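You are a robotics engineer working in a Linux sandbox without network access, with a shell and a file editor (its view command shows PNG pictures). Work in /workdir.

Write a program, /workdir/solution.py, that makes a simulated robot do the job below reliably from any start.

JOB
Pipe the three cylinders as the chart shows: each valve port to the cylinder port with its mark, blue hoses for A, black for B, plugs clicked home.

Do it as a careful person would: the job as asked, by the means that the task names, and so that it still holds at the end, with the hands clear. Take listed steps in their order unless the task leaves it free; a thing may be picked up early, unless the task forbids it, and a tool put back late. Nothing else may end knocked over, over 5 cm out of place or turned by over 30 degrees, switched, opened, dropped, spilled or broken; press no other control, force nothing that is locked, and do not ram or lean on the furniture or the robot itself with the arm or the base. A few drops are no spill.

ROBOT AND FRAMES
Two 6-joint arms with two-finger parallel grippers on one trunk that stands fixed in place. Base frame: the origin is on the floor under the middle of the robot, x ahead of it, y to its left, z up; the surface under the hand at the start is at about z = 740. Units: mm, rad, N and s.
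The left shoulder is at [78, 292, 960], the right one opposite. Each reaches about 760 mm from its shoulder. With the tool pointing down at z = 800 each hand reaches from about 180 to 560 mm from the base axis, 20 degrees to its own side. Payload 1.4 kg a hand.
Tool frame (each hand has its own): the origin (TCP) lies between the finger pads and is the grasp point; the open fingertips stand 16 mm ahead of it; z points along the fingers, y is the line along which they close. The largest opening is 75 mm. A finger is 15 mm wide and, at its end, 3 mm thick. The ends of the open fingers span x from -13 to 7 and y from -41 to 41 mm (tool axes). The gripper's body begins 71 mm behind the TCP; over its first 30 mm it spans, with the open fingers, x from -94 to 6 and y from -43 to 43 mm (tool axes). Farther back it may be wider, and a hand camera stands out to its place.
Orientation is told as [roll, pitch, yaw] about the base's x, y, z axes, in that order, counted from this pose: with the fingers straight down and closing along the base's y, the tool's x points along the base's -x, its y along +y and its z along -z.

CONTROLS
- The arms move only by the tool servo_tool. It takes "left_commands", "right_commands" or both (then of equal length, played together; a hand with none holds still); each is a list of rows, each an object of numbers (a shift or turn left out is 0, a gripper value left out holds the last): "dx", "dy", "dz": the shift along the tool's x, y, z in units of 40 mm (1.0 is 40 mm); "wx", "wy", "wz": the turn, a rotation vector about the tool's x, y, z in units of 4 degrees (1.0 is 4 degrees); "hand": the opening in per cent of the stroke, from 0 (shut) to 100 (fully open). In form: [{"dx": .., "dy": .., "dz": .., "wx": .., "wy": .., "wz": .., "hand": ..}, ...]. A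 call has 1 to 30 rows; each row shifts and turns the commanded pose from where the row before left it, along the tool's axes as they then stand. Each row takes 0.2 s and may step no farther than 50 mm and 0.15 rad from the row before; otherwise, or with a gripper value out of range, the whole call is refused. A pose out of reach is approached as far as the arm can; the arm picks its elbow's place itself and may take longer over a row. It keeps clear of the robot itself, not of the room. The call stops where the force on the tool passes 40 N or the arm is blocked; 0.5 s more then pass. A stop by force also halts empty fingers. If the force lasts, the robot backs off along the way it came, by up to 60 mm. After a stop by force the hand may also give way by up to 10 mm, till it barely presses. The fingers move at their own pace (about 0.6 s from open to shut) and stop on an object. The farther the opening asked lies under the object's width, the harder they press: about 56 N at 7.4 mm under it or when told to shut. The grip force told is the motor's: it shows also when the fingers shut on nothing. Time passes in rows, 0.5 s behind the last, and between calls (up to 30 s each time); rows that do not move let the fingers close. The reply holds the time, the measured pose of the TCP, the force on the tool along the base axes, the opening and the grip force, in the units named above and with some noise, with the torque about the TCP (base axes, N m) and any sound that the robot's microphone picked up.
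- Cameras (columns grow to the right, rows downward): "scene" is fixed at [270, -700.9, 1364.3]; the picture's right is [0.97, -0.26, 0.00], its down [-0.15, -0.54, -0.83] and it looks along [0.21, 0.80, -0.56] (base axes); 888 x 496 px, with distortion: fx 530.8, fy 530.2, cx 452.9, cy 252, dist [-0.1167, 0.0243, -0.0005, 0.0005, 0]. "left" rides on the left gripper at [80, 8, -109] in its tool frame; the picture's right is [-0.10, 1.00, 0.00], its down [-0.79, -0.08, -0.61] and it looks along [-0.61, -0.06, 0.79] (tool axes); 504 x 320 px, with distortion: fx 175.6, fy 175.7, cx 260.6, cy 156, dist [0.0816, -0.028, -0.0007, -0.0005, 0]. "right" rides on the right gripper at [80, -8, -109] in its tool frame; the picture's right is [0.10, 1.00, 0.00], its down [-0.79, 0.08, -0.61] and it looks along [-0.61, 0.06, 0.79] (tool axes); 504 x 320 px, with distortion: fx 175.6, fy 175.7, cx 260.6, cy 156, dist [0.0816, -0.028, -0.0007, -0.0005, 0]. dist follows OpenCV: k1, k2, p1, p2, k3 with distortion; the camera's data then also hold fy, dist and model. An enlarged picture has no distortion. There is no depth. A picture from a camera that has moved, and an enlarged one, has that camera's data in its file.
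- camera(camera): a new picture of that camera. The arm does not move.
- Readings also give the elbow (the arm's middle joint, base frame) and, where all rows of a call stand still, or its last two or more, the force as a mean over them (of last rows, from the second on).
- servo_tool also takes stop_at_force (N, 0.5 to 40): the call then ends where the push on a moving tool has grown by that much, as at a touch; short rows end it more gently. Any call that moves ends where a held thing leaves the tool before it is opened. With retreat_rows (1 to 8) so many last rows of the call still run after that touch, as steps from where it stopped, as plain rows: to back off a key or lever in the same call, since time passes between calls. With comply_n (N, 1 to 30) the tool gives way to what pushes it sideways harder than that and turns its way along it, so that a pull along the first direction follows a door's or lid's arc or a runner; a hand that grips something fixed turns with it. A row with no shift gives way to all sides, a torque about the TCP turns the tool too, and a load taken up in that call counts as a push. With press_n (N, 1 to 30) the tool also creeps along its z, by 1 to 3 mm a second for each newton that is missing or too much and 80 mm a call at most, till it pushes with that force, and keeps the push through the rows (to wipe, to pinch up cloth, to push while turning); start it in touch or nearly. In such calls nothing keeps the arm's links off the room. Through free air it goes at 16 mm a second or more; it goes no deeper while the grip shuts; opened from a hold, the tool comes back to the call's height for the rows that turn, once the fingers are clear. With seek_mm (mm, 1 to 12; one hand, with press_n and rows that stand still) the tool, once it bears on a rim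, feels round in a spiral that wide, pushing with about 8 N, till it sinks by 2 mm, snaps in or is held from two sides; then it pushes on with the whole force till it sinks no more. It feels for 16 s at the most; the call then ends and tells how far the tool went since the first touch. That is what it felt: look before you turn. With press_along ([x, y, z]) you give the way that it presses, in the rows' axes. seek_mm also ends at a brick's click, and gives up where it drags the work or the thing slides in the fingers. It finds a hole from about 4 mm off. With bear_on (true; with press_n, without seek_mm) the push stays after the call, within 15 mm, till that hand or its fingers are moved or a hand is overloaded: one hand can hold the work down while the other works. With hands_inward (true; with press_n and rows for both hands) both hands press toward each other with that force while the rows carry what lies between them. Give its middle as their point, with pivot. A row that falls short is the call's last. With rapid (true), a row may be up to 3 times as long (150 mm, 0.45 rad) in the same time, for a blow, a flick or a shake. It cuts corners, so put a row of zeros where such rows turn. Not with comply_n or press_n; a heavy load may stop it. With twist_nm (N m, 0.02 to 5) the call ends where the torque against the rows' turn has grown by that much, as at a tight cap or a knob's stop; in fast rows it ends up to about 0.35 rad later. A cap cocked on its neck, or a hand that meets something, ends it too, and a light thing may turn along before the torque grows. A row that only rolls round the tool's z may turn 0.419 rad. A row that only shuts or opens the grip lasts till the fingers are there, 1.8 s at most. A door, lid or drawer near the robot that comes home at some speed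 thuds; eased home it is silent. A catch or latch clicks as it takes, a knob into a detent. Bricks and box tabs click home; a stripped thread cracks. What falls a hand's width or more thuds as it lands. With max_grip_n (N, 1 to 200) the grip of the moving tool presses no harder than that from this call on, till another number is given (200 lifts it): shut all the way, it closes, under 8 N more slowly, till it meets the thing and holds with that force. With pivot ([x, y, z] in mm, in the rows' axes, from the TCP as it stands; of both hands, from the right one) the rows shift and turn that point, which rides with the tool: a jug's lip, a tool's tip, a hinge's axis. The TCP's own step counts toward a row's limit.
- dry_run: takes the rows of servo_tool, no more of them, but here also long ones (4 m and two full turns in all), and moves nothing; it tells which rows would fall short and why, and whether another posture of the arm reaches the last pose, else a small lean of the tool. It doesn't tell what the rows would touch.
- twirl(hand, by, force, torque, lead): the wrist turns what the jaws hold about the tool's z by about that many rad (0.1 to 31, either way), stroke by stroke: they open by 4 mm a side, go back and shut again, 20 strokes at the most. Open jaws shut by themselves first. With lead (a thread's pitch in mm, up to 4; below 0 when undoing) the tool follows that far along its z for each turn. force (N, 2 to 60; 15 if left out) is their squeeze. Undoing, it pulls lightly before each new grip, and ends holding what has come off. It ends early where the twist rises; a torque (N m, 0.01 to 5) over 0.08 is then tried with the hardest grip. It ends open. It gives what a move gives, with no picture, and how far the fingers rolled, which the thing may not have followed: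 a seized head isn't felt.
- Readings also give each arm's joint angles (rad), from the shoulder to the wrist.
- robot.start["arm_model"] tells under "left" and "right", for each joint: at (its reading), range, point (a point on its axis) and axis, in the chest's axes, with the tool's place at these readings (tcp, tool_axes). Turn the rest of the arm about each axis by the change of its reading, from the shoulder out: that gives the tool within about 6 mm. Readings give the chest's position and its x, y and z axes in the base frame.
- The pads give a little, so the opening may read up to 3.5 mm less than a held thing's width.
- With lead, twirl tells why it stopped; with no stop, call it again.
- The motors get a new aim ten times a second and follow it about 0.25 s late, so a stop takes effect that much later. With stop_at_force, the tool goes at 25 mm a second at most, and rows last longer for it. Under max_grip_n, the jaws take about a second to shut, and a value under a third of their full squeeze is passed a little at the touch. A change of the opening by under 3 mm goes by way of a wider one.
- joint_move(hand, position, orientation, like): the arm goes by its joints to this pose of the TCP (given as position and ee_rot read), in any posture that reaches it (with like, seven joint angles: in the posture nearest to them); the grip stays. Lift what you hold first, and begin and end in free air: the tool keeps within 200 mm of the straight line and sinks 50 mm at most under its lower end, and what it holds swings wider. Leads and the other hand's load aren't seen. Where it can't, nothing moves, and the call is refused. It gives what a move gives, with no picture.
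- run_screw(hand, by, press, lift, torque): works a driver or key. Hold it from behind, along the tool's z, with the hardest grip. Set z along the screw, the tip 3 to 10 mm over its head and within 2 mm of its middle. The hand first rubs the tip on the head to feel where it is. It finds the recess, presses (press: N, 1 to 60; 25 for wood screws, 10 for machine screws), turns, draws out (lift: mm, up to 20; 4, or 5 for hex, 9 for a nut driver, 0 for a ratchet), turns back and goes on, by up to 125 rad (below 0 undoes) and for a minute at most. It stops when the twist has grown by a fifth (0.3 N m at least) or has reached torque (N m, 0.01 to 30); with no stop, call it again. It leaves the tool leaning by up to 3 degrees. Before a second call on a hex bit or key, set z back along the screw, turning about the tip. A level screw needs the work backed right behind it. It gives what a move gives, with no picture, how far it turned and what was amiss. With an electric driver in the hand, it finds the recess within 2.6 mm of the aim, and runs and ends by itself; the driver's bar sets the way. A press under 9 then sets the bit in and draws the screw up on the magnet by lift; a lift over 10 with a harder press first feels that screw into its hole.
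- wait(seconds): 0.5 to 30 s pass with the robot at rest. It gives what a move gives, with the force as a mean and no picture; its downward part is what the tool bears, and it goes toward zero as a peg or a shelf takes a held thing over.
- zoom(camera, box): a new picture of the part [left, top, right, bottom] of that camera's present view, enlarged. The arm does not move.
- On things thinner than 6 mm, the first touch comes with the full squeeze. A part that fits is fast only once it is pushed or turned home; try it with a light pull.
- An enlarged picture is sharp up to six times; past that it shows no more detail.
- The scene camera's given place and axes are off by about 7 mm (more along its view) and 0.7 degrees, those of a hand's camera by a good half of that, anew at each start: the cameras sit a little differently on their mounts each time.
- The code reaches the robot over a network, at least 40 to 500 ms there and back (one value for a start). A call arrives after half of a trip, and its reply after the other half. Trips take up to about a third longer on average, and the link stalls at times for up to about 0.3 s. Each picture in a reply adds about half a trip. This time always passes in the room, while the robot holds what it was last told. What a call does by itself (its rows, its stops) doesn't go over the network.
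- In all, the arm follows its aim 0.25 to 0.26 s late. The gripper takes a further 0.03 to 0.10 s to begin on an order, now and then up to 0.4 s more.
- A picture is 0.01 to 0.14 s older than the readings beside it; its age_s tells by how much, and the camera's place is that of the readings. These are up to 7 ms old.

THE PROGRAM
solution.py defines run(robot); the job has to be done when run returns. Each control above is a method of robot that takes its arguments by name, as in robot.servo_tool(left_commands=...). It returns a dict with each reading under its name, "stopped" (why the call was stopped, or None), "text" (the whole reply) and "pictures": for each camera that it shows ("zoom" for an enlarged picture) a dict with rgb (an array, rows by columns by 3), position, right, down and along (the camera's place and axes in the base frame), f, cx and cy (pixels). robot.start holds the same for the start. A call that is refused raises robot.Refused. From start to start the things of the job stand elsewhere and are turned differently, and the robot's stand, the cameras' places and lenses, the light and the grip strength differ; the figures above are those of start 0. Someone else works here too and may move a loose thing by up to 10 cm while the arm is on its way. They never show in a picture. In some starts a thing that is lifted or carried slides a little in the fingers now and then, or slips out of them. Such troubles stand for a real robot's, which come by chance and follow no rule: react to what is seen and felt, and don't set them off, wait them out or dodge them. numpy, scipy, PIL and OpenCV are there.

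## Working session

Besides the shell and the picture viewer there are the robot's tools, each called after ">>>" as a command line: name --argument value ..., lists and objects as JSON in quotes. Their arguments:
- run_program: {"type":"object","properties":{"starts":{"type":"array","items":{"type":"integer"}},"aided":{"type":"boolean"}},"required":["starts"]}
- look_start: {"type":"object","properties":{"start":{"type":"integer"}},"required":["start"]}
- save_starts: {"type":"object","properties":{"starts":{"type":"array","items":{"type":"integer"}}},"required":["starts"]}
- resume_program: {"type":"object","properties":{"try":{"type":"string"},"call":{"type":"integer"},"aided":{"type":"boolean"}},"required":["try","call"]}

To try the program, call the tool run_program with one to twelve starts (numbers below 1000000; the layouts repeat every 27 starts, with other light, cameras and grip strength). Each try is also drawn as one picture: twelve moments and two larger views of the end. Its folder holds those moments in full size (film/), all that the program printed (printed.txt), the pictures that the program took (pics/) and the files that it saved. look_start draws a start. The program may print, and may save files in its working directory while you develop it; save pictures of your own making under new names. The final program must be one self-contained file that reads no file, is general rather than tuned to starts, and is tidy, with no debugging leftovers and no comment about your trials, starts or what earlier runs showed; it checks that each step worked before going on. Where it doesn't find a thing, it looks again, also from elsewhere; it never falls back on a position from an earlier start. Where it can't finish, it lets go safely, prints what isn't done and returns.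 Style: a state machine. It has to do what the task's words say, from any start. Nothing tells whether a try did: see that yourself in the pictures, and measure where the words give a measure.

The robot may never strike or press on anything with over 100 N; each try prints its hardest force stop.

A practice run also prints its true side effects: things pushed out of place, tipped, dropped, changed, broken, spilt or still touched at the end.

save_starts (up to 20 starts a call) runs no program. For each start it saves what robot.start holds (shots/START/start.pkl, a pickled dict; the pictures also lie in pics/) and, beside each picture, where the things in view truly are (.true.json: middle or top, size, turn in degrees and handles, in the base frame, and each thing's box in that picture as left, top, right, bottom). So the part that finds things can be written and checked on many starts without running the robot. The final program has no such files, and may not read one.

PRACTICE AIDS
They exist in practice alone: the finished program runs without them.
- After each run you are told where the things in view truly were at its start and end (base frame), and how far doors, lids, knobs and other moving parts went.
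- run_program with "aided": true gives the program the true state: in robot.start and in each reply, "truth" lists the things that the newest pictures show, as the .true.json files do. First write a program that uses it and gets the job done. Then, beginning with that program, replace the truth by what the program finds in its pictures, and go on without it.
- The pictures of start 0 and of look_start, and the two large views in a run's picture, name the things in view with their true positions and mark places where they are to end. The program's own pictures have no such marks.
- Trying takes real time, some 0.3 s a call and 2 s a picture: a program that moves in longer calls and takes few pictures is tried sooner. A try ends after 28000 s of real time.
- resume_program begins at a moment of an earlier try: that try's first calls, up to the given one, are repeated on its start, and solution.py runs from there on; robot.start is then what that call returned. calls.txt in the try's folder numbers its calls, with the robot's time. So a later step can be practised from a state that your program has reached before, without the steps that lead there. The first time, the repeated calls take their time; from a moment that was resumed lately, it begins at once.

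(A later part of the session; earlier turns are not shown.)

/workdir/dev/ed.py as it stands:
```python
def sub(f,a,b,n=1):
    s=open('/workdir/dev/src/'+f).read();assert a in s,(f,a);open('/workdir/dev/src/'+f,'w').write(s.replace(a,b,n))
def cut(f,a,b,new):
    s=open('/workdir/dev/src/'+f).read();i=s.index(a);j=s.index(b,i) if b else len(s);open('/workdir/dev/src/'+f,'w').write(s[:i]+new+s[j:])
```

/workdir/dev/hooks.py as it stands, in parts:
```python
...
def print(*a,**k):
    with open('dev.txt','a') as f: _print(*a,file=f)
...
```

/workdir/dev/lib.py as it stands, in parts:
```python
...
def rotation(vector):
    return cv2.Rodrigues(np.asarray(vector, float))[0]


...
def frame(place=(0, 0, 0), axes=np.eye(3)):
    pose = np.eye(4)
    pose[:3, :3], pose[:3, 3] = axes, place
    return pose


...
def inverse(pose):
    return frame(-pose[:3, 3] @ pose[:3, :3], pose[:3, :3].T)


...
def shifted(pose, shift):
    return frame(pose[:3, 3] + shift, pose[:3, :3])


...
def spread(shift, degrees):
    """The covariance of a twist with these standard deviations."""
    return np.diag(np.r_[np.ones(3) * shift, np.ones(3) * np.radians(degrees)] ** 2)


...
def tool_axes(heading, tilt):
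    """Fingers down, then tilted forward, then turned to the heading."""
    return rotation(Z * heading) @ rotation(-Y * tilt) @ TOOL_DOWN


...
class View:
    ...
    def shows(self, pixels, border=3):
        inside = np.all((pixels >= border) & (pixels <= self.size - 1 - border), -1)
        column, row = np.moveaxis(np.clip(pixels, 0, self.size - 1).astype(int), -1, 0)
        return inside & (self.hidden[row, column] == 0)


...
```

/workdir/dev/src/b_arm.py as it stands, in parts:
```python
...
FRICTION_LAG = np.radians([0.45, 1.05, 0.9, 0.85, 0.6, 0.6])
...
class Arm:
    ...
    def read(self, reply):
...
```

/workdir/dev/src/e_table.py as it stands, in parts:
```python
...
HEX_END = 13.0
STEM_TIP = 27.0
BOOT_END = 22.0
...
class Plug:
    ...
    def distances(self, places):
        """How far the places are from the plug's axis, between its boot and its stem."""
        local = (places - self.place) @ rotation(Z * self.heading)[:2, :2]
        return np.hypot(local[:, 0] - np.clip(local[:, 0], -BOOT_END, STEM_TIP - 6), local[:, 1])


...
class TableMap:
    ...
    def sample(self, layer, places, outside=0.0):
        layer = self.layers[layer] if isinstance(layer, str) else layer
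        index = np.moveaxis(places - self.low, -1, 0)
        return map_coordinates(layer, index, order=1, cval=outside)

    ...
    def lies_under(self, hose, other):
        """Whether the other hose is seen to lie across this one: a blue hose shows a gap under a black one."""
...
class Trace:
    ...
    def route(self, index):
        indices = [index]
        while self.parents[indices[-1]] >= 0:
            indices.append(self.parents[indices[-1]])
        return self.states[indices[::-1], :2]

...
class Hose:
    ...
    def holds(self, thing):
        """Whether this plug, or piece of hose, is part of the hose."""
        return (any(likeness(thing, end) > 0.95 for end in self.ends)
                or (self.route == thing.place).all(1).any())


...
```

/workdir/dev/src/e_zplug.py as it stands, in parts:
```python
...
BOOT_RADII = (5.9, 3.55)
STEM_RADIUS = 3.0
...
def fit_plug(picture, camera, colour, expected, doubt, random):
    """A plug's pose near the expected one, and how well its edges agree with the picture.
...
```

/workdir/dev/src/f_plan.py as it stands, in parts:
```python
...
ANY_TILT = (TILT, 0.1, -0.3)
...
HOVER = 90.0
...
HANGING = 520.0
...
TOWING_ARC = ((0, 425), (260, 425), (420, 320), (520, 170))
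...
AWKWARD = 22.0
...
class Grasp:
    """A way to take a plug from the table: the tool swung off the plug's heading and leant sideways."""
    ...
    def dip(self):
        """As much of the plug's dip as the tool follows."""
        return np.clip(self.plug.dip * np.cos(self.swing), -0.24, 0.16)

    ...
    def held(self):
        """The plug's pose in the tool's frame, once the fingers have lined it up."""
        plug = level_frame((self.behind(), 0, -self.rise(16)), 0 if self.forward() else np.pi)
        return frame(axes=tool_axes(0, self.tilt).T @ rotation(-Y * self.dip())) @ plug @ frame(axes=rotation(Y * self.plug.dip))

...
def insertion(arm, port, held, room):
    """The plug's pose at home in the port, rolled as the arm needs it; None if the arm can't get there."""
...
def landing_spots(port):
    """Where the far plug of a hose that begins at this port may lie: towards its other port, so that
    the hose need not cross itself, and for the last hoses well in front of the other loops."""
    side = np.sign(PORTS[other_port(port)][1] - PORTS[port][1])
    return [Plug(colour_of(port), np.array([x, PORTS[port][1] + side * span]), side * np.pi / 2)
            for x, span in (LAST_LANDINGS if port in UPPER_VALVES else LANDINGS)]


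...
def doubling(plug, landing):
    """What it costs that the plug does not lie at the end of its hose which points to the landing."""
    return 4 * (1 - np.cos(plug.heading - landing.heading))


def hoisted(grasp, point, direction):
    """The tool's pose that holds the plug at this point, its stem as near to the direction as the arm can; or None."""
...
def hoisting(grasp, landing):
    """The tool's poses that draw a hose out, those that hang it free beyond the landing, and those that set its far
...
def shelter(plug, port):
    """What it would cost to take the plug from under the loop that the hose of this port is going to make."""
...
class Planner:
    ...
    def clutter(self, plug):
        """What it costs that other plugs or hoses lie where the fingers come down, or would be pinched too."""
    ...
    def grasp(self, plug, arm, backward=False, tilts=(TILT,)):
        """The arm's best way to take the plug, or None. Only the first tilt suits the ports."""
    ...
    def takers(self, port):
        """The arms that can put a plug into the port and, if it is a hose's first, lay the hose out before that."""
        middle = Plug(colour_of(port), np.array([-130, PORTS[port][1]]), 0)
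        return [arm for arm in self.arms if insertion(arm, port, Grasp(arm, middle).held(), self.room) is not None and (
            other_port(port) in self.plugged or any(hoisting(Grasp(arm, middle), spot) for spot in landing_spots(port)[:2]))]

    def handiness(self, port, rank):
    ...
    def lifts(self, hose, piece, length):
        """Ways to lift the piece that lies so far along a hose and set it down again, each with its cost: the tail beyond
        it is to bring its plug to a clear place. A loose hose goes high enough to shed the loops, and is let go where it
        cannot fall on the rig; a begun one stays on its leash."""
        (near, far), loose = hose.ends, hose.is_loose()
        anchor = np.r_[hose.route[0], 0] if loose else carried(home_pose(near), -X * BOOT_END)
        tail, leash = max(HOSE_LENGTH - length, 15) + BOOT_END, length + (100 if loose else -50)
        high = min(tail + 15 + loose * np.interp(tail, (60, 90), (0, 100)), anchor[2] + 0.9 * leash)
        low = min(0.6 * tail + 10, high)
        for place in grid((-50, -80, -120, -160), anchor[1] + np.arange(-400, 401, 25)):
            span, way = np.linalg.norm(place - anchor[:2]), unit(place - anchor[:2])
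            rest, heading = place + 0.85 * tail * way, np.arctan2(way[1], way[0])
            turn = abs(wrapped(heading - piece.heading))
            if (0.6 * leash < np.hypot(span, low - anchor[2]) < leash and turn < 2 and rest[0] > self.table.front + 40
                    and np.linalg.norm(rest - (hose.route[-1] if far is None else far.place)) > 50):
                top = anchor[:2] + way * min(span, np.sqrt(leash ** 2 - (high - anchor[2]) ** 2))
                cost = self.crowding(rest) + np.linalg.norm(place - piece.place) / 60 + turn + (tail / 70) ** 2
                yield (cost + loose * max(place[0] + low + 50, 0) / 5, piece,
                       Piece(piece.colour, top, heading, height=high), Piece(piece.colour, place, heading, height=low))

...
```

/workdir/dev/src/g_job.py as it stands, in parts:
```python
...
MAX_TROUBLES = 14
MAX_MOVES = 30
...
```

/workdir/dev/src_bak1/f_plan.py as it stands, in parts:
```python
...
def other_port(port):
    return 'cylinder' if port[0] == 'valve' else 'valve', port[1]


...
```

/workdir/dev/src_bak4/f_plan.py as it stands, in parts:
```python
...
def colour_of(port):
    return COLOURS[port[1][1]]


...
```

```bash
cd /workdir/dev; cat src/e_table.py
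```

```text
# ---------------------------------------------------------------- the table: plugs and hoses

PLUG_HEIGHT = 8.0
HEX_END = 13.0
STEM_TIP = 27.0
BOOT_END = 22.0
HOSE_LENGTH = 413.0
TRACE_STEP = 5.0
NO_LINK = 40.0
UNLINKED = 10.0
SURE_LINK = 8.0


@dataclass(eq=False)
class Plug:
    """A loose plug: where the middle of its hexagon is, the way its stem points and how far it dips."""
    colour: str
    place: np.ndarray
    heading: float
    score: float = 0.0
    height: float = PLUG_HEIGHT
    dip: float = 0.0
    SPAN = 10.0

    def pose(self):
        return frame([*self.place, self.height], rotation(Z * self.heading) @ rotation(Y * self.dip))

    def point(self, along):
        return self.place + along * np.array([np.cos(self.heading), np.sin(self.heading)])

    def distances(self, places):
        """How far the places are from the plug's axis, between its boot and its stem."""
        local = (places - self.place) @ rotation(Z * self.heading)[:2, :2]
        return np.hypot(local[:, 0] - np.clip(local[:, 0], -BOOT_END, STEM_TIP - 6), local[:, 1])


class Piece(Plug):
    """A short piece of hose, to be taken like a plug."""
    SPAN = 2.0


def patch(along, across):
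    return np.array([(x, y) for x in along for y in across], float)


def ramp(values, low, high):
    return np.clip((values - low) / (high - low), 0, 1)


class TableMap:
    """The table from above, a millimetre a pixel, sorted by colour into layers.
    Where several pictures show a spot, the first one counts."""

    PARTS = (('hose', 2.0, patch((-20, -18, -16, -14.5), (-3.5, 0, 3.5))),
             ('hose', 1.0, patch((-31, -28, -25), (-1, 1))),
             ('steel', 2.0, patch((-10, -5, 0, 5, 10), (-6, -3, 0, 3, 6))),
             ('brass', 1.5, patch((17, 20, 23), (-1.8, 0, 1.8))),
             ('table', 0.6, patch((20, 24, 28), (-7, 7))),
             ('table', 0.5, patch((-8, 0, 8), (-13, 13))),
             ('table', 0.5, patch((-30, -26), (-7, 7))),
             ('table', 0.5, patch((32, 35), (-2, 2))))

    def __init__(self, views, low, high):
        self.low, self.eye = np.array(low, float), views[0][1][:3, 3]
        xs, ys = np.meshgrid(np.arange(low[0], high[0]), np.arange(low[1], high[1]), indexing='ij')
        points = np.dstack([xs, ys, np.full(xs.shape, PLUG_HEIGHT)])
        bare = (xs < -3) | (np.abs(ys) > 445)
        colour, self.known = np.ones(points.shape, np.float32), np.zeros(xs.shape, bool)
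        for picture, camera in views:
            local = carried(inverse(camera), points)
            pixels = picture.pixels(local).astype(np.float32)
            shown = picture.shows(pixels, 1) & bare & (local[..., 2] > 20)
            if shown.any():
                tile = cv2.remap(picture.rgb, pixels, None, cv2.INTER_LINEAR) + 8
                fresh = shown & ~self.known
                colour[fresh] = tile[fresh] / np.median(tile[shown], axis=0)
                self.known |= shown
        self.front = self.front_edge(np.log(colour))
        self.known &= xs > self.front + 2
        colour[~self.known] = 1.0
        small = np.clip(100 * colour[::2, ::2], 1, 255).astype(np.uint8)
        ground = cv2.resize(cv2.medianBlur(small, 31), xs.shape[::-1]).astype(np.float32) / 100
        self.known &= np.abs(np.log(ground)).max(2) < 0.7
        red, green, blue = cv2.split(np.log(colour / ground))
        light, cold = (red + green) / 2, blue - red
        hose = ramp(cold, 0.45, 0.85)
        thing = np.maximum(ramp(np.abs(light), 0.15, 0.4), ramp(np.abs(cold), 0.07, 0.17))
        self.layers = {'blue': hose, 'black': ramp(-light, 0.5, 0.9) * (1 - hose), 'table': 1 - thing,
                       'steel': thing * (1 - hose) * ramp(cold, -0.2, -0.05) * (1 - 0.6 * ramp(-light, 1.0, 1.4)),
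                       'brass': np.maximum(ramp(-cold, 0.03, 0.18), 0.35 * thing * (1 - ramp(cold, 0.0, 0.12)))}
        for name in self.layers:
            self.layers[name][~self.known] = 0.7 if name == 'table' else 0.15

    def front_edge(self, colour):
        """The x at which the table ends towards the robot, or the map does."""
        alike = self.known & (np.abs(colour[..., 1]) < 0.4) & (np.abs(colour[..., 0] - colour[..., 2]) < 0.12)
        bare_rows = alike.sum(1) > 0.2 * self.known.sum(1)
        beyond = np.flatnonzero(np.convolve(bare_rows, np.ones(12))[:int(max(-200 - self.low[0], 0))] == 0)
        return self.low[0] + beyond.max(initial=0)

    def sample(self, layer, places, outside=0.0):
        layer = self.layers[layer] if isinstance(layer, str) else layer
        index = np.moveaxis(places - self.low, -1, 0)
        return map_coordinates(layer, index, order=1, cval=outside)

    def paint(self, layer, routes, value, width):
        cv2.polylines(layer, [np.int32(route - self.low)[:, ::-1].copy() for route in routes], False, value, width)

    def plug_scores(self, colour, poses):
        """How much the map looks like a plug at each (x, y, heading), from 0 to 1."""
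        along = np.c_[np.cos(poses[:, 2]), np.sin(poses[:, 2])][:, None]
        across = along[..., ::-1] * [-1, 1]
        total = 0.0
        for layer, weight, points in self.PARTS:
            places = poses[:, None, :2] + along * points[:, :1] + across * points[:, 1:]
            share = self.sample(colour if layer == 'hose' else layer, places).mean(1)
            floor = 0.3 if layer == 'table' else 0.05
            total = total + weight * np.log(floor + (1 - floor) * share)
        return np.exp(total / sum(part[1] for part in self.PARTS))

    def plugs(self, colour, random):
        """All that looks like a plug of this colour, the likeliest first."""
        boots = np.argwhere(cv2.blur(self.layers[colour], (7, 7))[::2, ::2] > 0.62) * 2 + self.low
        if not len(boots):
            return []
        headings = np.tile(np.arange(36) * np.pi / 18, len(boots))
        ways = np.c_[np.cos(headings), np.sin(headings)]
        poses = np.c_[np.repeat(boots, 36, axis=0) + 17 * ways, headings]
        brass = cv2.blur(self.layers['brass'], (5, 5))
        poses = poses[self.sample(brass, poses[:, :2] + 20 * ways) > 0.08]
        scores, found = self.plug_scores(colour, poses), []
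        while len(poses) and scores.max() > 0.25 and len(found) < 14:
            best = poses[scores.argmax()]
            for size in (2.0, 1.5, 1.0, 0.7):
                trials = best + random.normal(size=(150, 3)) * size * [1, 1, 0.05]
                best = trials[np.argsort(-self.plug_scores(colour, trials))[:10]].mean(0)
            apart = np.linalg.norm(poses[:, :2] - poses[scores.argmax(), :2], axis=1) > 11
            poses, scores = poses[apart], scores[apart]
            found.append(Plug(colour, best[:2], wrapped(best[2]), self.plug_scores(colour, best[None])[0]))
        return [plug for plug in found if plug.place[0] < -8]

    def centred(self, piece):
        """A piece of hose, shifted sideways to where its hose shows."""
        shifts, across = np.arange(-30, 31), np.array([-np.sin(piece.heading), np.cos(piece.heading)])
        places = np.array([piece.point(along) for along in range(-9, 10, 3)]) + shifts[:, None, None] * across
        shares = np.convolve(self.sample(piece.colour, places).mean(1), np.ones(5) / 5, 'same')
        return replace(piece, place=piece.place + shifts[(shares - np.abs(shifts) / 120).argmax()] * across)

    def spot(self, point):
        """Where a point above the table shows on the map."""
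        return (self.eye + (point - self.eye) * (self.eye[2] - PLUG_HEIGHT) / (self.eye[2] - point[2]))[:2]

    def draped(self, hose):
        """Where a hose truly runs, and how high: where it hangs from a port, it shows too far from the eye."""
        lengths, rise = TRACE_STEP * np.arange(len(hose.route)), np.zeros(len(hose.route))
        for end, along in zip(hose.ends, (lengths, lengths[::-1])):
            if end in PORTS:
                height = PORTS[end][2] - PLUG_HEIGHT
                rise += height * np.maximum(1 - (along / (135 + 0.8 * height)) ** 2, 0) ** 2
        return hose.route + np.outer(rise, [1, 1]) * (self.eye[:2] - hose.route) / (self.eye[2] - PLUG_HEIGHT), rise

    def lies_under(self, hose, other):
        """Whether the other hose is seen to lie across this one: a blue hose shows a gap under a black one."""
        blue, black = (np.linspace(one.route[:-1], one.route[1:], 5, endpoint=False, axis=1).reshape(-1, 2)
                       for one in ((hose, other) if hose.colour() == 'blue' else (other, hose)))
        near = np.flatnonzero((cdist(blue, black) < 1.5).any(1))
        crossings = np.split(near, np.flatnonzero(np.diff(near) > 5) + 1) if len(near) else []
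        return hose.colour() != other.colour() and any(
            (self.sample('blue', blue[crossing]).min() < 0.5) == (hose.colour() == 'blue') for crossing in crossings)

    def outlet(self, end):
        """Where the hose leaves a loose plug, or the plug in a port, and the way it runs from there."""
        if isinstance(end, Plug):
            return np.r_[end.point(-BOOT_END), end.heading + np.pi]
        return np.r_[self.spot(carried(home_pose(end), -X * BOOT_END)), np.pi]

    def gaps(self, colour, taken):
        """For each spot, what it costs to suppose that a hose of this colour passes there, if others take these routes."""
        own = ramp(cv2.GaussianBlur(self.layers[colour], (0, 0), 1.0), 0.05, 0.5)
        self.paint(own, taken, 0.3, 9)
        likelihood = np.maximum(own, 0.25 * np.maximum(1 - self.layers['table'], ~self.known))
        likelihood[:int(self.front + 3 - self.low[0])] = 0.85
        return -1.5 * np.log(0.01 + likelihood)


class Trace:
    """Every way that a hose may take on the map from one of its ends, in even steps. Each state is a
    place and a heading, with its cost over the best one of its step and the state that it came from."""

    TURNS = np.array([0, 0.06, -0.06, 0.14, -0.14, 0.26, -0.26, 0.45, -0.45])

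    def __init__(self, table, colour, end, taken=()):
        self.table, self.end, self.gaps = table, end, table.gaps(colour, taken)
        bend = 1.5 * np.log(1 + (self.TURNS / 0.17) ** 2) + (self.TURNS / 0.4) ** 4
        states = table.outlet(end) + grid((-2, 0, 2), (-2, 0, 2), (-0.3, 0, 0.3))
        costs, earlier = np.zeros(len(states)), 0
        steps = [(states, costs, costs, np.full(len(states), -1))]
        for length in np.arange(TRACE_STEP, HOSE_LENGTH + 90, TRACE_STEP):
            parents = np.repeat(np.arange(len(states)), len(self.TURNS))
            headings = (states[:, 2:] + self.TURNS).ravel()
            ways = TRACE_STEP * np.c_[np.cos(headings), np.sin(headings)]
            places = states[parents, :2] + ways
            costs = (costs[:, None] + bend).ravel() + sum(
                table.sample(self.gaps, np.maximum(places - back * ways, table.low), outside=2.0) for back in (0, 0.5)) / 2
            order = np.argsort(costs)
            cells = np.round(np.c_[places / 2, wrapped(headings) / 0.12])[order] @ [1e6, 1e3, 1]
            kept = order[np.sort(np.unique(cells, return_index=True)[1])[:900]]
            kept = kept[costs[kept] < costs.min() + NO_LINK]
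            parents, earlier = parents[kept] + earlier, earlier + len(states)
            states, costs = np.c_[places, headings][kept], costs[kept] - costs.min()
            steps.append((states, costs, np.full(len(kept), length), parents))
        self.states, self.costs, self.lengths, self.parents = map(np.concatenate, zip(*steps))

    def route(self, index):
        indices = [index]
        while self.parents[indices[-1]] >= 0:
            indices.append(self.parents[indices[-1]])
        return self.states[indices[::-1], :2]

    def to(self, other):
        """How badly the map agrees with a hose to that other end, and its route."""
        loose = isinstance(self.end, Plug) and isinstance(other, Plug)
        expected, leeway = (HOSE_LENGTH, 8) if loose else (HOSE_LENGTH + 10, 18)
        miss = self.states - self.table.outlet(other)
        total = self.costs + (miss[:, :2] ** 2).sum(1) / 32 + 2 * wrapped(miss[:, 2] + np.pi) ** 2
        total = total + np.hypot(1, (self.lengths - expected) / leeway) ** 2 / 2
        too_far = np.linalg.norm(miss[0, :2]) > expected + 2 * leeway
        return min(total.min(), NO_LINK) + NO_LINK * too_far, self.route(total.argmin())

    def onward(self):
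        """The likeliest route, as far as the hose shows on the table."""
        route = self.route((self.costs + np.abs(self.lengths - HOSE_LENGTH + 40)).argmin())
        faint = np.convolve(self.table.sample(self.gaps, route, outside=2.0) > 0.9, np.ones(9), 'valid') == 9
        return route[:next((k for k in np.flatnonzero(faint) if k > 12), len(route))]


@dataclass(eq=False)
class Hose:
    """A hose's ends (a loose plug, a port, or None if it is not found), its route on the map, and
    by what margin the ends belong together."""
    ends: tuple
    route: np.ndarray
    margin: float = 0.0

    def reversed(self):
        return Hose(self.ends[::-1], self.route[::-1], self.margin)

    def colour(self):
        end = next(filter(None, self.ends))
        return end.colour if isinstance(end, Plug) else colour_of(end)

    def is_loose(self):
        return not any(end in PORTS for end in self.ends)

    def holds(self, thing):
        """Whether this plug, or piece of hose, is part of the hose."""
        return (any(likeness(thing, end) > 0.95 for end in self.ends)
                or (self.route == thing.place).all(1).any())


def home_pose(port):
    """The pose of a plug that is home in the port."""
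    return frame(PORTS[port] - X * HEX_END)


def pairings(indices, single):
    """Every way to pair the indices off that leaves at most so many single."""
    if len(indices) < 2:
        return [[]] if len(indices) <= single else []
    first, rest = indices[0], indices[1:]
    return (pairings(rest, single - 1) if single else []) + [
        [(first, other)] + pairs for other in rest for pairs in pairings([k for k in rest if k != other], single)]


def best_pairs(costs, unseen):
    """The likeliest pairing of the ends in sight, each pair with how much worse the best one without it is."""
    options = sorted((sum(costs[pair] - UNLINKED for pair in pairs), pairs)
                     for pairs in pairings(list(range(len(costs))), unseen))
    least, best = options[0]
    return [(*pair, next((cost - least for cost, pairs in options if pair not in pairs), NO_LINK)) for pair in best]


def likeness(one, other):
    """From 0 to 1: how nearly two ends lie alike."""
    if isinstance(one, Plug) and isinstance(other, Plug):
        apart = np.hypot(np.linalg.norm(one.place - other.place), 25 * wrapped(one.heading - other.heading))
        return (one.colour == other.colour) / (1 + (apart / 40) ** 2)
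    return float(one == other)


def find_hoses(tables, colour, ends, unseen, earlier, loops):
    """Joins the ends of one colour into hoses, by the maps and by which ends belonged together earlier."""
    traces = [[Trace(table, colour, end) for end in ends] for table in tables]
    costs, routes = np.full((len(ends), len(ends)), np.inf), {}
    for row in traces:
        for i, j in combinations(range(len(ends)), 2):
            (there, route), (back, return_route) = row[i].to(ends[j]), row[j].to(ends[i])
            if (there + back) / 2 < costs[i, j]:
                costs[i, j], routes[i, j] = (there + back) / 2, route if there < back else return_route[::-1]
    fitted = np.array([not isinstance(end, Plug) for end in ends], bool)
    for hose in earlier:
        first, second = (np.array([likeness(old, end) for end in ends]) for old in hose.ends)
        others = fitted & (first + second == 0)
        known = np.outer(first, second) - np.outer(others, np.maximum(first, second) ** 2)
        costs = costs - (known + known.T) * min(hose.margin, 15)
    hoses = [Hose((ends[i], ends[j]), routes[i, j], margin) for i, j, margin in best_pairs(costs, unseen)
             if margin > SURE_LINK or isinstance(ends[i], Plug) and isinstance(ends[j], Plug)]
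    taken = [hose.route for hose in loops + hoses]
    return hoses + [Hose((end, None), Trace(tables[0], colour, end, taken).onward()) for end in ends
                    if not any(end in hose.ends for hose in hoses)]


def find_loops(table, plugged):
    """The hoses that have both plugs home."""
    return [Hose((port, other_port(port)), Trace(table, colour_of(port), port).to(other_port(port))[1])
            for port in plugged if port[0] == 'valve' and other_port(port) in plugged]


def remembered(hoses, earlier):
    """The hoses with both ends found, and those of the earlier ones that they say nothing about."""
    whole = [hose for hose in hoses if hose.ends[1] is not None]
    return whole + [old for old in earlier if all(
        likeness(end, other) < 0.7 for end in old.ends for hose in whole for other in hose.ends)]


def stands_apart(plug, others):
    """Whether the plug does not mostly lie within one of the others."""
    spine = np.array([plug.point(along) for along in np.linspace(-BOOT_END, HEX_END, 8)])
    return all((other.distances(spine) < 10.5).mean() < 0.5 for other in others)
```

```bash
cd /workdir/dev; cp -r src src_bak12; awk 'length>120 {print FILENAME": "FNR": "$0}' src/*.py; sed -n 132,220p src/f_plan.py; cat ed.py
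```

```text
src/b_arm.py: 218:             self.lag = np.clip(self.lag + 0.17 * np.clip(miss, -0.015, 0.015) * way, 0.5 * FRICTION_LAG, 1.7 * FRICTION_LAG)
src/e_table.py: 178:         """For each spot, what it costs to suppose that a hose of this colour passes there, if others take these routes."""
src/e_table.py: 204:                 table.sample(self.gaps, np.maximum(places - back * ways, table.low), outside=2.0) for back in (0, 0.5)) / 2
src/e_zplug.py: 9: PLUG_PROFILE = ((-BOOT_END - 0.01, -BOOT_END, -HEX_END, 0.01 - HEX_END, HEX_END, HEX_END + 0.01, STEM_TIP, STEM_TIP + 0.01),
src/e_zplug.py: 70:         return (cv2.remap(self.blurs[sigma], pixels, None, cv2.INTER_LINEAR) * doubled).sum(2) @ rows[:, 13] / edges.rows[:, 13].sum()
src/e_zplug.py: 95:     """The colour of the boot of a plug with the pose `seen` in the camera's frame; the supposed one unless it clearly shows."""
src/e_zplug.py: 102:     return supposed if eye[0] > 0.5 or max(blue.mean(), black.mean()) < 0.8 else 'blue' if blue.mean() > 0.5 else 'black'
src/e_zplug.py: 130:     pose, agreement = fit_plug(picture, camera, colour_of(port), shifted(home, -3 * X), spread([4, 2, 2], [3, 2, 2]), random)
src/f_plan.py: 99:         return frame(axes=tool_axes(0, self.tilt).T @ rotation(-Y * self.dip())) @ plug @ frame(axes=rotation(Y * self.plug.dip))
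src/f_plan.py: 158:     poses = (frame(point, axes) @ inverse(grasp.held()) for _, axes in sorted(options, key=lambda option: option[0])[:20])
src/f_plan.py: 171:     stages = (drawn, [(place + HANGING * Z, Z) for place in hanging], [(top + s * way + z * Z, s * way + z * Z) for s, z in TOWING_ARC])
src/f_plan.py: 172:     poses = [list(takewhile(lambda pose: pose is not None, (hoisted(grasp, *stop) for stop in stops))) for stops in stages]
src/f_plan.py: 226:         return [other for hose in self.hoses if hose.holds(plug) for other in self.hoses if self.table.lies_under(hose, other)]
src/f_plan.py: 264:             other_port(port) in self.plugged or any(hoisting(Grasp(arm, middle), spot) for spot in landing_spots(port)[:2]))]
src/f_plan.py: 274:         """Spots for the far plug of a hose that begins with this plug at this port, with their costs; the best first."""
src/f_plan.py: 307:         grasps = grasps or [self.grasp(plug, arm, backward, ANY_TILT) for backward in (False, True) for arm in self.arms]
src/f_plan.py: 345:                 first = min(max((shelter(plug, end) for end in plugged), default=0) + doubling(plug, landing_spots(port)[0])
src/f_plan.py: 365:         """Ways to lift the piece that lies so far along a hose and set it down again, each with its cost: the tail beyond
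src/f_plan.py: 366:         it is to bring its plug to a clear place. A loose hose goes high enough to shed the loops, and is let go where it
src/f_plan.py: 390:             if (self.table.front + 15 < route[k, 0] < -20 and self.table.sample(colour, route[k - 2:k + 3]).mean() > 0.15
src/f_plan.py: 391:                     and self.clutter(piece) < AWKWARD / 2 and all(plug.distances(route[k:k + 1]) > 20 for plug in self.plugs)):
src/g_job.py: 43:             if state in (self.calibrate, self.survey) and (self.troubles >= MAX_TROUBLES or len(self.misses) >= MAX_MOVES):
src/g_job.py: 409:                             self.move = Move(Grasp(arm, Plug(colour_of(port), PORTS[port][:2] - [HEX_END + gap, 0], 0)), port)
src/g_job.py: 444:             retreats = [shifted(pose, HOVER * up + aside) for aside in (0, [-15, 30 * arm.sign, 0], [-40, 70 * arm.sign, 0])]

def landing_spots(port):
    """Where the far plug of a hose that begins at this port may lie: towards its other port, so that
    the hose need not cross itself, and for the last hoses well in front of the other loops."""
    side = np.sign(PORTS[other_port(port)][1] - PORTS[port][1])
    return [Plug(colour_of(port), np.array([x, PORTS[port][1] + side * span]), side * np.pi / 2)
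            for x, span in (LAST_LANDINGS if port in UPPER_VALVES else LANDINGS)]


def stretch(arm, place):
    """What it costs that the arm has to reach over to the other side."""
    return max(-arm.sign * (place[1] + arm.calibration.values[1]), 0) / 60


def doubling(plug, landing):
    """What it costs that the plug does not lie at the end of its hose which points to the landing."""
    return 4 * (1 - np.cos(plug.heading - landing.heading))


def hoisted(grasp, point, direction):
    """The tool's pose that holds the plug at this point, its stem as near to the direction as the arm can; or None."""
    way = point - carried(inverse(grasp.arm.rig()), grasp.arm.chain.points[0])
    options = []
    for swing, pitch in np.radians(grid(np.arange(-60, 61, 15), np.arange(10, 91, 15))):
        axes = rotation(Z * (np.arctan2(way[1], way[0]) + swing)) @ rotation(-Y * pitch)
        options.append((np.linalg.norm(axes[:, 0] - unit(direction)) + 0.3 * abs(swing), axes))
    poses = (frame(point, axes) @ inverse(grasp.held()) for _, axes in sorted(options, key=lambda option: option[0])[:20])
    return next((pose for pose in poses if grasp.arm.solve(pose) is not None), None)


def hoisting(grasp, landing):
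    """The tool's poses that draw a hose out, those that hang it free beyond the landing, and those that set its far
    plug down and tow it there, the hose taut, since slack would push the plug away. None if one is out of reach."""
    start, top = np.r_[grasp.plug.place, 0], np.r_[landing.point(TOWING), 0]
    way = np.r_[landing.point(-1) - landing.place, 0]
    if np.cos(grasp.plug.heading - landing.heading) > 0.3:
        drawn, hanging = [((start + top) / 2 - 40 * way + 190 * Z, 0.5 * Z - way)], [top]
    else:
        drawn, hanging = [], [np.clip(start, (-170, -480, 0), (-70, 480, 0)), top]
    stages = (drawn, [(place + HANGING * Z, Z) for place in hanging], [(top + s * way + z * Z, s * way + z * Z) for s, z in TOWING_ARC])
    poses = [list(takewhile(lambda pose: pose is not None, (hoisted(grasp, *stop) for stop in stops))) for stops in stages]
    return poses if sum(map(len, poses)) == sum(map(len, stages)) else None


@lru_cache(4096)
def shelter(plug, port):
    """What it would cost to take the plug from under the loop that the hose of this port is going to make."""
    first, last = (carried(home_pose(end), -X * BOOT_END)[:2] for end in (port, other_port(port)))
    depth = np.sqrt(2 * (HOSE_LENGTH / np.pi) ** 2 - (last - first)[1] ** 2 / 4) + 5
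    angles = np.linspace(0, np.pi, 60)[:, None]
    loop = (first + last) / 2 + np.cos(angles) * (last - first) / 2 - np.sin(angles) * depth * X[:2]
    room = np.linalg.norm(loop - plug.place, axis=1).min() - np.interp(plug.place[0], (-150, -60), (15, 55))
    return np.interp(room, (-5, 20), (AWKWARD, 0))


@dataclass
class Move:
    """What to take, and the port to put it into or else the spot to lay it down on. The first plug
    of a hose has a landing for the other one. With no port, it is the hose itself that is taken,
    and it goes to its spot by way of the landing, high up."""
    grasp: Grasp
    port: tuple
    spot: Plug = None
    landing: Plug = None
    cost: float = 0.0


class Planner:
    """Chooses the next move from one look at the table."""

    def __init__(self, arms, plugged, table, plugs, hoses, loops, misses):
        self.arms, self.plugged, self.table, self.plugs, self.misses = arms, plugged, table, plugs, misses
        self.room, self.hoses = Room(plugged), hoses
        self.courses = {hose: table.draped(hose) for hose in hoses + loops}
        self.hose_layer = np.maximum(table.layers['blue'], table.layers['black'])
        for method in (self.crowd, self.covers, self.grasp, self.takers, self.handiness, self.landings, self.prospect):
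            setattr(self, method.__name__, lru_cache(None)(method))

    def crowd(self, gone):
        """A map of how much lies about each spot, once the hose of that plug is gone."""
        layer = np.maximum(self.hose_layer, (1 - self.table.layers['table']) ** 4)
        for hose in self.hoses:
            if gone is not None and gone in hose.ends:
                plugs = [np.array([end.point(-BOOT_END), end.point(STEM_TIP)]) for end in filter(None, hose.ends)]
                self.table.paint(layer, [hose.route, *plugs], 0, 20)
        return cv2.GaussianBlur(layer, (0, 0), 18)

    def crowding(self, place, gone=None):
        """What it costs to leave a plug here, among other things or away from the open table."""
def sub(f,a,b,n=1):
    s=open('/workdir/dev/src/'+f).read();assert a in s,(f,a);open('/workdir/dev/src/'+f,'w').write(s.replace(a,b,n))
def cut(f,a,b,new):
    s=open('/workdir/dev/src/'+f).read();i=s.index(a);j=s.index(b,i) if b else len(s);open('/workdir/dev/src/'+f,'w').write(s[:i]+new+s[j:])
```

```bash
cd /workdir/dev; cat hooks.py; cat t83.py; cat st.py
```

```text
# ======== development hooks
import os as _os, pickle as _pk, sys as _sys, time as _time
np.set_printoptions(precision=1, suppress=True, linewidth=170)
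_J=[None];_CPU={};_N=[0];_T0=_time.time();_CALLS=[0];_MOV=[];_TRUTH=[None]
_print=print
def print(*a,**k):
    with open('dev.txt','a') as f: _print(*a,file=f)
def note(kind,**kw):
    _os.makedirs('rec',exist_ok=True);_pk.dump(dict(kind=kind,call=_CALLS[0],**kw),open('rec/%04d_%s.pkl'%(_N[0],kind),'wb'));_N[0]+=1
class Spy:
    def __init__(s,r):
        s.r=r;s.start=r.start;s.Refused=r.Refused;s.last=None;note('start',start=r.start)
    def __getattr__(s,name):
        def f(**kw):
            s.last=getattr(s.r,name)(**kw);_CALLS[0]+=1
            if s.last.get('stopped') or 'out of reach' in s.last['text']: print('   !',_CALLS[0],name,str(s.last.get('stopped'))[:75],[l[:170] for l in s.last['text'].split('\n') if 'out of reach' in l])
            ex=[k for k in s.last if not k.startswith(('left','right','chest','stop','text','time','pictures','truth','taken')) and 'times' not in k]
            if ex: print('   extra',_CALLS[0],{k:s.last[k] for k in ex})
            return s.last
        return f
def _who():
    f=_sys._getframe(2)
    while f.f_code.co_name in('protrusion','<setcomp>','close_up','examine','sight','_ex','<listcomp>'): f=f.f_back
    return f.f_code.co_name
_pi=Picture.__init__
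def _init(s,arm,box=None):
    _pi(s,arm,box);r=arm.robot.last;d=dict(list(r['pictures'].values())[0]);d['rgb']=cv2.imencode('.png',d['rgb'])[1]
    s.no=_N[0];s.truth=r.get('truth')
    note('pic',side=arm.side,box=box,data=d,opening=arm.opening,angles=arm.angles,corr=arm.correction,values=arm.calibration.values,cov=arm.calibration.covariance,by=_who(),truth=s.truth,plugged=set(_J[0].plugged),held=_J[0].held,port=_J[0].move and _J[0].move.port,colour=_J[0].move and _J[0].move.grasp.plug.colour,other={a.side:(a.calibration.values,) for a in _J[0].arms})
Picture.__init__=_init
_fit=Edges.fit;_Q=[]
def _f(s,*a,**k):
    r=_fit(s,*a,**k);_Q.append((r[2],round(float(r[3]),2)));return r
Edges.fit=_f
_loc=locate
def locate(arm,pictures,*a,**k):
    _Q.clear();arm.correction=np.eye(4);pred=arm.calibration.predict(arm,pictures[0].joints)[0];ok=_loc(arm,pictures,*a,**k);r=arm.camera(pictures[0].joints) if ok else None
    tw=None if r is None else twist_between(pred,r)*[1,1,1,57.3,57.3,57.3]
    note('loc',nos=[p.no for p in pictures],camera=r,values=arm.calibration.values,corr=arm.correction)
    print('   loc',pictures[0].no,_who(),arm.side,max(_Q,key=lambda q:q[0]*q[1]),tw);return ok
_play=Arm.play
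def _p(s,aims,opening=None):
    q0=s.joints;r=_play(s,aims,opening);_MOV.append(dict(side=s.side,q0=q0,aims=np.array(aims),q=s.joints,ok=r,known=s.aim_known,call=_CALLS[0],by=_sys._getframe(1).f_code.co_name,lag=s.lag,droop=s.droop));return r
Arm.play=_p

def _fmt(e): return '%s(%.0f,%.0f,%.0f|%.2f)'%(e.colour[:3],*e.place,np.degrees(e.heading),e.score) if isinstance(e,Plug) else e[0][0]+e[1]
def _wrap(n):
    f=getattr(Piping,n)
    def g(s):
        c=_CALLS[0];t=_time.time()
        if n in('pick','align','recover','drag','enter'): print(n,'call',c,'pic',_N[0])
        t=_time.process_time()
        try: r=f(s)
        finally: _CPU[n]=_CPU.get(n,0)+_time.process_time()-t
        if n=='count': print('   count',len(s.plugs),'unseen',s.unseen('blue'),s.unseen('black'))
        if n=='release': print('HOME',_fmt(s.move.port),'tries',s.tries,'n',len(s.plugged))
        if n=='pick': print('   gap',s.arm.opening)
        return r
    g.__name__=n;setattr(Piping,n,g)
for _n in 'calibrate survey count drag hoist plan pick lay_down align enter back_out press release confirm inspect reseat recover'.split(): _wrap(_n)
_ch=Planner.choose
def choose(s,*a,**k):
    t=_time.time();hoses=s.hoses;m=_ch(s,*a,**k);F=lambda e:'?' if e is None else _fmt(e)
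    note('plan',hoses=[(h.ends,h.route,h.margin) for h in hoses] and [([(e.colour,e.place,e.heading,e.score,e.height,e.dip) if isinstance(e,Plug) else e for e in h.ends],h.route,h.margin) for h in hoses],args=(a,k))
    if m is None: print('PLAN none',len(_J[0].tables),'pic',_N[0])
    else: print('PLAN %.0fs'%(_time.time()-t),m.grasp.arm.side,_fmt(m.grasp.plug),'sw %.0f ln %.0f t %.0f gc %.1f'%(np.degrees(m.grasp.swing),np.degrees(m.grasp.lean),np.degrees(m.grasp.tilt),m.grasp.cost),'->',_fmt(m.port) if m.port else 'DRAG',m.spot and _fmt(m.spot),'c %.0f'%m.cost,'' if m.landing is None else 'land '+_fmt(m.landing),'pic',_N[0])
    print('   links',*['%s-%s:%.0f'%(*map(F,h.ends),h.margin) for h in hoses]);return m
Planner.choose=choose
_push=Arm.push
def _pu(s,pose,d,forces,**k):
    r=_push(s,pose,d,forces,**k);J=_J[0]
    if J.held is not None and d[0]: print('   push',forces[-1],carried(inverse(J.home)@s.pose()@J.held,X*STEM_TIP)-X*HEX_END,s.robot.last[s.side+'_force'],s.opening)
    return r
Arm.push=_pu
_steer=Piping.steer
def _st(s,goal,point,*a,**k):
    c=_CALLS[0];r=_steer(s,goal,point,*a,**k);print('   steer',_CALLS[0]-c,carried(s.arm.pose(),point)-carried(goal,point));return r
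Piping.steer=_st
_fp=fit_plug
def fit_plug(picture,camera,colour,expected,doubt,random):
    r=_fp(picture,camera,colour,expected,doubt,random);w=_who();note('fit',no=picture.no,camera=camera,colour=colour,expected=expected,pose=r[0],score=r[1],by=w)
    print('   fit',w,picture.no,'%.2f'%r[1],twist_between(np.eye(4),inverse(expected)@r[0])*[1,1,1,57.3,57.3,57.3],_EX[0] if w in('count','pick') else '');return r
_exa=examine;_EX=['']
def _ex(arm,plug,*a):
    _EX[0]=_fmt(plug);return _exa(arm,plug,*a)
examine=_ex
_si=Piping.sight
def sight(s,**k):
    r=_si(s,**k);print('   tip',s.tip(),r);return r
Piping.sight=sight
_pr=protrusion
def protrusion(arm,port,random):
    r=_pr(arm,port,random);print('   out',_fmt(port),'%.1f'%r)
    if r>1.7: print('seat: %s stands out %.0f'%(_fmt(port),r))
    return r
def run(robot):
    J=_J[0]=Piping(Spy(robot))
    try: J.run()
    except BaseException:
        import traceback;print(traceback.format_exc());_print(traceback.format_exc()[-600:])
    _pk.dump(_MOV,open('moves.pkl','wb'));print('CPU',{k:round(v) for k,v in _CPU.items()});print('END calls',_CALLS[0],'real %.0f'%(_time.time()-_T0));_print(len(J.plugged),'plugged')
from fake import *
import re,collections
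C=[]
for d in sorted(glob.glob('/workdir/runs/042*')+glob.glob('/workdir/runs/039*')):
    g=collections.defaultdict(list);seen=[]
    for m in re.finditer(r'fit count (\d+) ([\d.]+) \[(.*?)\] (bl.)\((-?\d+),(-?\d+),(-?\d+)\|([\d.]+)\)',open(d+'/dev.txt').read()): g[int(m[1])].append(m)
    for no,ms in g.items():
        s=[float(m[2]) for m in ms];m=ms[0];ok=s[0]>=.37 or len(s)>2 and s[2]>.44;p=np.array([m[5],m[6]],float)
        if not ok and float(m[8])>=0.66 and not any(np.linalg.norm(p-q)<8 for q in seen):
            seen.append(p);C.append((float(m[8]),os.path.basename(d),no,s[0],np.array(m[3].split(),float),m[4]))
print(len(C));ims=[]
for sc,d,no,s,tw,col in sorted(C,key=lambda c:-c[0])[:60]:
    R=Run(d);f=R.get(no+1);p=R.pic(no);seen=inverse(f['camera'])@f['expected']
    im=p.rgb[:,:,::-1].astype(np.uint8).copy();px=p.pixels(carried(seen,np.outer([-22,0,27],X)))
    for q,c in zip(px[::2],((0,0,255),(0,255,0))): cv2.circle(im,(int(q[0]),int(q[1])),3,c,-1)
    c=px[1].astype(int);im=np.pad(im,((200,200),(200,200),(0,0)))[c[1]+100:c[1]+300,c[0]+80:c[0]+320]
    ims.append(label(cv2.resize(cv2.rotate(im,cv2.ROTATE_180),(156,130),interpolation=cv2.INTER_AREA),'%.2f %.2f %.0f %.0f'%(sc,s,np.hypot(*tw[:2]),tw[5])))
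mont(ims,'/workdir/v/a.png',10)
import sys,glob,re,collections
# one line per start: sequence of outcomes
for d in sorted(glob.glob('/workdir/runs/%s*'%sys.argv[1])):
    out=[]
    for l in open(d+'/dev.txt'):
        if l.startswith('HOME'): w=l.split();out.append(w[1]+('' if w[3]=='0' else '('+w[3]+')'))
        elif l.startswith('PLAN none'): out.append('-')
        elif l.startswith('PLAN') and ' None c' not in l: out.append('D' if 'DRAG' in l else 'H')
        elif re.match(r'\w+: ',l) and not l.startswith('Not'): out.append('['+l.strip().replace('the ','')[:44]+']')
        elif 'Traceback' in l: out.append('CRASH')
        elif l.startswith('END'): out.append(l.strip()[4:])
    s=[];
    for o in out:
        if s and s[-1][0]==o: s[-1][1]+=1
        else: s.append([o,1])
    t=' '.join(o+('x%d'%n if n>1 else '') for o,n in s);t=re.sub(r'(.{12,}?)\1{1,}',r'{\1}*',t)
    print(d.split('/')[-1],t)
```

```bash
cd /workdir/dev; cat > /tmp/e1.py <<'EOF'
from ed import *
sub('b_arm.py',"self.lag = np.clip(self.lag + 0.17 * np.clip(miss, -0.015, 0.015) * way, 0.5 * FRICTION_LAG, 1.7 * FRICTION_LAG)",
"self.lag = np.clip(self.lag + 0.17 * np.clip(miss, -0.015, 0.015) * way,\n                               0.5 * FRICTION_LAG, 1.7 * FRICTION_LAG)")
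sub('e_table.py','"""For each spot, what it costs to suppose that a hose of this colour passes there, if others take these routes."""',
'"""For each spot, what it costs to suppose a hose of this colour there, if others take these routes."""')
sub('e_table.py',"""                table.sample(self.gaps, np.maximum(places - back * ways, table.low), outside=2.0) for back in (0, 0.5)) / 2""",
"""                table.sample(self.gaps, np.maximum(places - back * ways, table.low), outside=2.0)
                for back in (0, 0.5)) / 2""")
sub('e_zplug.py',"""PLUG_PROFILE = ((-BOOT_END - 0.01, -BOOT_END, -HEX_END, 0.01 - HEX_END, HEX_END, HEX_END + 0.01, STEM_TIP, STEM_TIP + 0.01),
                (2.5, BOOT_RADII[1], BOOT_RADII[0], 7.4, 7.4, STEM_RADIUS, STEM_RADIUS, 0))""",
"""PLUG_PROFILE = (
    (-BOOT_END - 0.01, -BOOT_END, -HEX_END, 0.01 - HEX_END, HEX_END, HEX_END + 0.01, STEM_TIP, STEM_TIP + 0.01),
    (2.5, BOOT_RADII[1], BOOT_RADII[0], 7.4, 7.4, STEM_RADIUS, STEM_RADIUS, 0))""")
sub('e_zplug.py',"""        return (cv2.remap(self.blurs[sigma], pixels, None, cv2.INTER_LINEAR) * doubled).sum(2) @ rows[:, 13] / edges.rows[:, 13].sum()""",
"""        return ((cv2.remap(self.blurs[sigma], pixels, None, cv2.INTER_LINEAR) * doubled).sum(2) @ rows[:, 13]
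                / edges.rows[:, 13].sum())""")
sub('e_zplug.py','"""The colour of the boot of a plug with the pose `seen` in the camera\'s frame; the supposed one unless it clearly shows."""',
'"""The colour of the boot of a plug with the pose `seen` in the camera\'s frame; if unclear, the supposed one."""')
sub('e_zplug.py',"""    return supposed if eye[0] > 0.5 or max(blue.mean(), black.mean()) < 0.8 else 'blue' if blue.mean() > 0.5 else 'black'""",
"""    return (supposed if eye[0] > 0.5 or max(blue.mean(), black.mean()) < 0.8
            else 'blue' if blue.mean() > 0.5 else 'black')""")
sub('e_zplug.py',"""fit_plug(picture, camera, colour_of(port), shifted(home, -3 * X), spread([4, 2, 2], [3, 2, 2]), random)""",
"""fit_plug(picture, camera, colour_of(port), shifted(home, -3 * X),
                               spread([4, 2, 2], [3, 2, 2]), random)""")
sub('f_plan.py',"""        return frame(axes=tool_axes(0, self.tilt).T @ rotation(-Y * self.dip())) @ plug @ frame(axes=rotation(Y * self.plug.dip))""",
"""        return (frame(axes=tool_axes(0, self.tilt).T @ rotation(-Y * self.dip())) @ plug
                @ frame(axes=rotation(Y * self.plug.dip)))""")
sub('f_plan.py',"""    poses = (frame(point, axes) @ inverse(grasp.held()) for _, axes in sorted(options, key=lambda option: option[0])[:20])""",
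"""    poses = (frame(point, axes) @ inverse(grasp.held())
             for _, axes in sorted(options, key=lambda option: option[0])[:20])""")
sub('f_plan.py',"""    stages = (drawn, [(place + HANGING * Z, Z) for place in hanging], [(top + s * way + z * Z, s * way + z * Z) for s, z in TOWING_ARC])
    poses = [list(takewhile(lambda pose: pose is not None, (hoisted(grasp, *stop) for stop in stops))) for stops in stages]""",
"""    stages = (drawn, [(place + HANGING * Z, Z) for place in hanging],
              [(top + s * way + z * Z, s * way + z * Z) for s, z in TOWING_ARC])
    poses = [list(takewhile(lambda pose: pose is not None, (hoisted(grasp, *stop) for stop in stops)))
             for stops in stages]""")
sub('f_plan.py',"""        return [other for hose in self.hoses if hose.holds(plug) for other in self.hoses if self.table.lies_under(hose, other)]""",
"""        return [other for hose in self.hoses if hose.holds(plug)
                for other in self.hoses if self.table.lies_under(hose, other)]""")
sub('f_plan.py',"""        return [arm for arm in self.arms if insertion(arm, port, Grasp(arm, middle).held(), self.room) is not None and (
            other_port(port) in self.plugged or any(hoisting(Grasp(arm, middle), spot) for spot in landing_spots(port)[:2]))]""",
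"""        return [arm for arm in self.arms if insertion(arm, port, Grasp(arm, middle).held(), self.room) is not None
                and (other_port(port) in self.plugged
                     or any(hoisting(Grasp(arm, middle), spot) for spot in landing_spots(port)[:2]))]""")
sub('f_plan.py','"""Spots for the far plug of a hose that begins with this plug at this port, with their costs; the best first."""',
'"""Spots for the far plug of a hose that begins with this plug at this port, with costs; the best first."""')
sub('f_plan.py',"""        grasps = grasps or [self.grasp(plug, arm, backward, ANY_TILT) for backward in (False, True) for arm in self.arms]""",
"""        grasps = grasps or [self.grasp(plug, arm, backward, ANY_TILT)
                            for backward in (False, True) for arm in self.arms]""")
sub('f_plan.py',"""                first = min(max((shelter(plug, end) for end in plugged), default=0) + doubling(plug, landing_spots(port)[0])
                            for plug in filter(None, hose.ends))""",
"""                first = min(max((shelter(plug, end) for end in plugged), default=0)
                            + doubling(plug, landing_spots(port)[0]) for plug in filter(None, hose.ends))""")
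cut('f_plan.py','"""Ways to lift the piece that lies so far','        (near, far), loose',
'''"""Ways to lift the piece that lies so far along a hose and set it down again, each with its cost:
        the tail beyond it is to bring its plug to a clear place. A loose hose goes high enough to shed the
        loops, and is let go where it cannot fall on the rig; a begun one stays on its leash."""
''')
sub('f_plan.py',"""            if (self.table.front + 15 < route[k, 0] < -20 and self.table.sample(colour, route[k - 2:k + 3]).mean() > 0.15
                    and self.clutter(piece) < AWKWARD / 2 and all(plug.distances(route[k:k + 1]) > 20 for plug in self.plugs)):""",
"""            if (self.table.front + 15 < route[k, 0] < -20
                    and self.table.sample(colour, route[k - 2:k + 3]).mean() > 0.15
                    and self.clutter(piece) < AWKWARD / 2
                    and all(plug.distances(route[k:k + 1]) > 20 for plug in self.plugs)):""")
sub('g_job.py',"""            if state in (self.calibrate, self.survey) and (self.troubles >= MAX_TROUBLES or len(self.misses) >= MAX_MOVES):""",
"""            if state in (self.calibrate, self.survey) and (self.troubles >= MAX_TROUBLES
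                                                           or len(self.misses) >= MAX_MOVES):""")
sub('g_job.py',"""            retreats = [shifted(pose, HOVER * up + aside) for aside in (0, [-15, 30 * arm.sign, 0], [-40, 70 * arm.sign, 0])]""",
"""            retreats = [shifted(pose, HOVER * up + aside)
                        for aside in (0, [-15, 30 * arm.sign, 0], [-40, 70 * arm.sign, 0])]""")
EOF
PYTHONPATH=. python3 /tmp/e1.py
cat > astcmp.py <<'EOF'
import ast,glob,sys
def load(d):
    t=ast.parse(''.join(open(f).read() for f in sorted(glob.glob(d+'/*.py'))))
    for n in ast.walk(t):
        if isinstance(n,(ast.FunctionDef,ast.ClassDef,ast.Module)) and ast.get_docstring(n): n.body=n.body[1:]
    return ast.unparse(t).split('\n')
import difflib
for l in difflib.unified_diff(load(sys.argv[1]),load('src'),lineterm='',n=0): print(l[:200])
EOF
python3 astcmp.py src_bak12; awk 'length>120 {print FILENAME": "FNR": "$0}' src/*.py
```

```text
src/g_job.py: 410:                             self.move = Move(Grasp(arm, Plug(colour_of(port), PORTS[port][:2] - [HEX_END + gap, 0], 0)), port)
```

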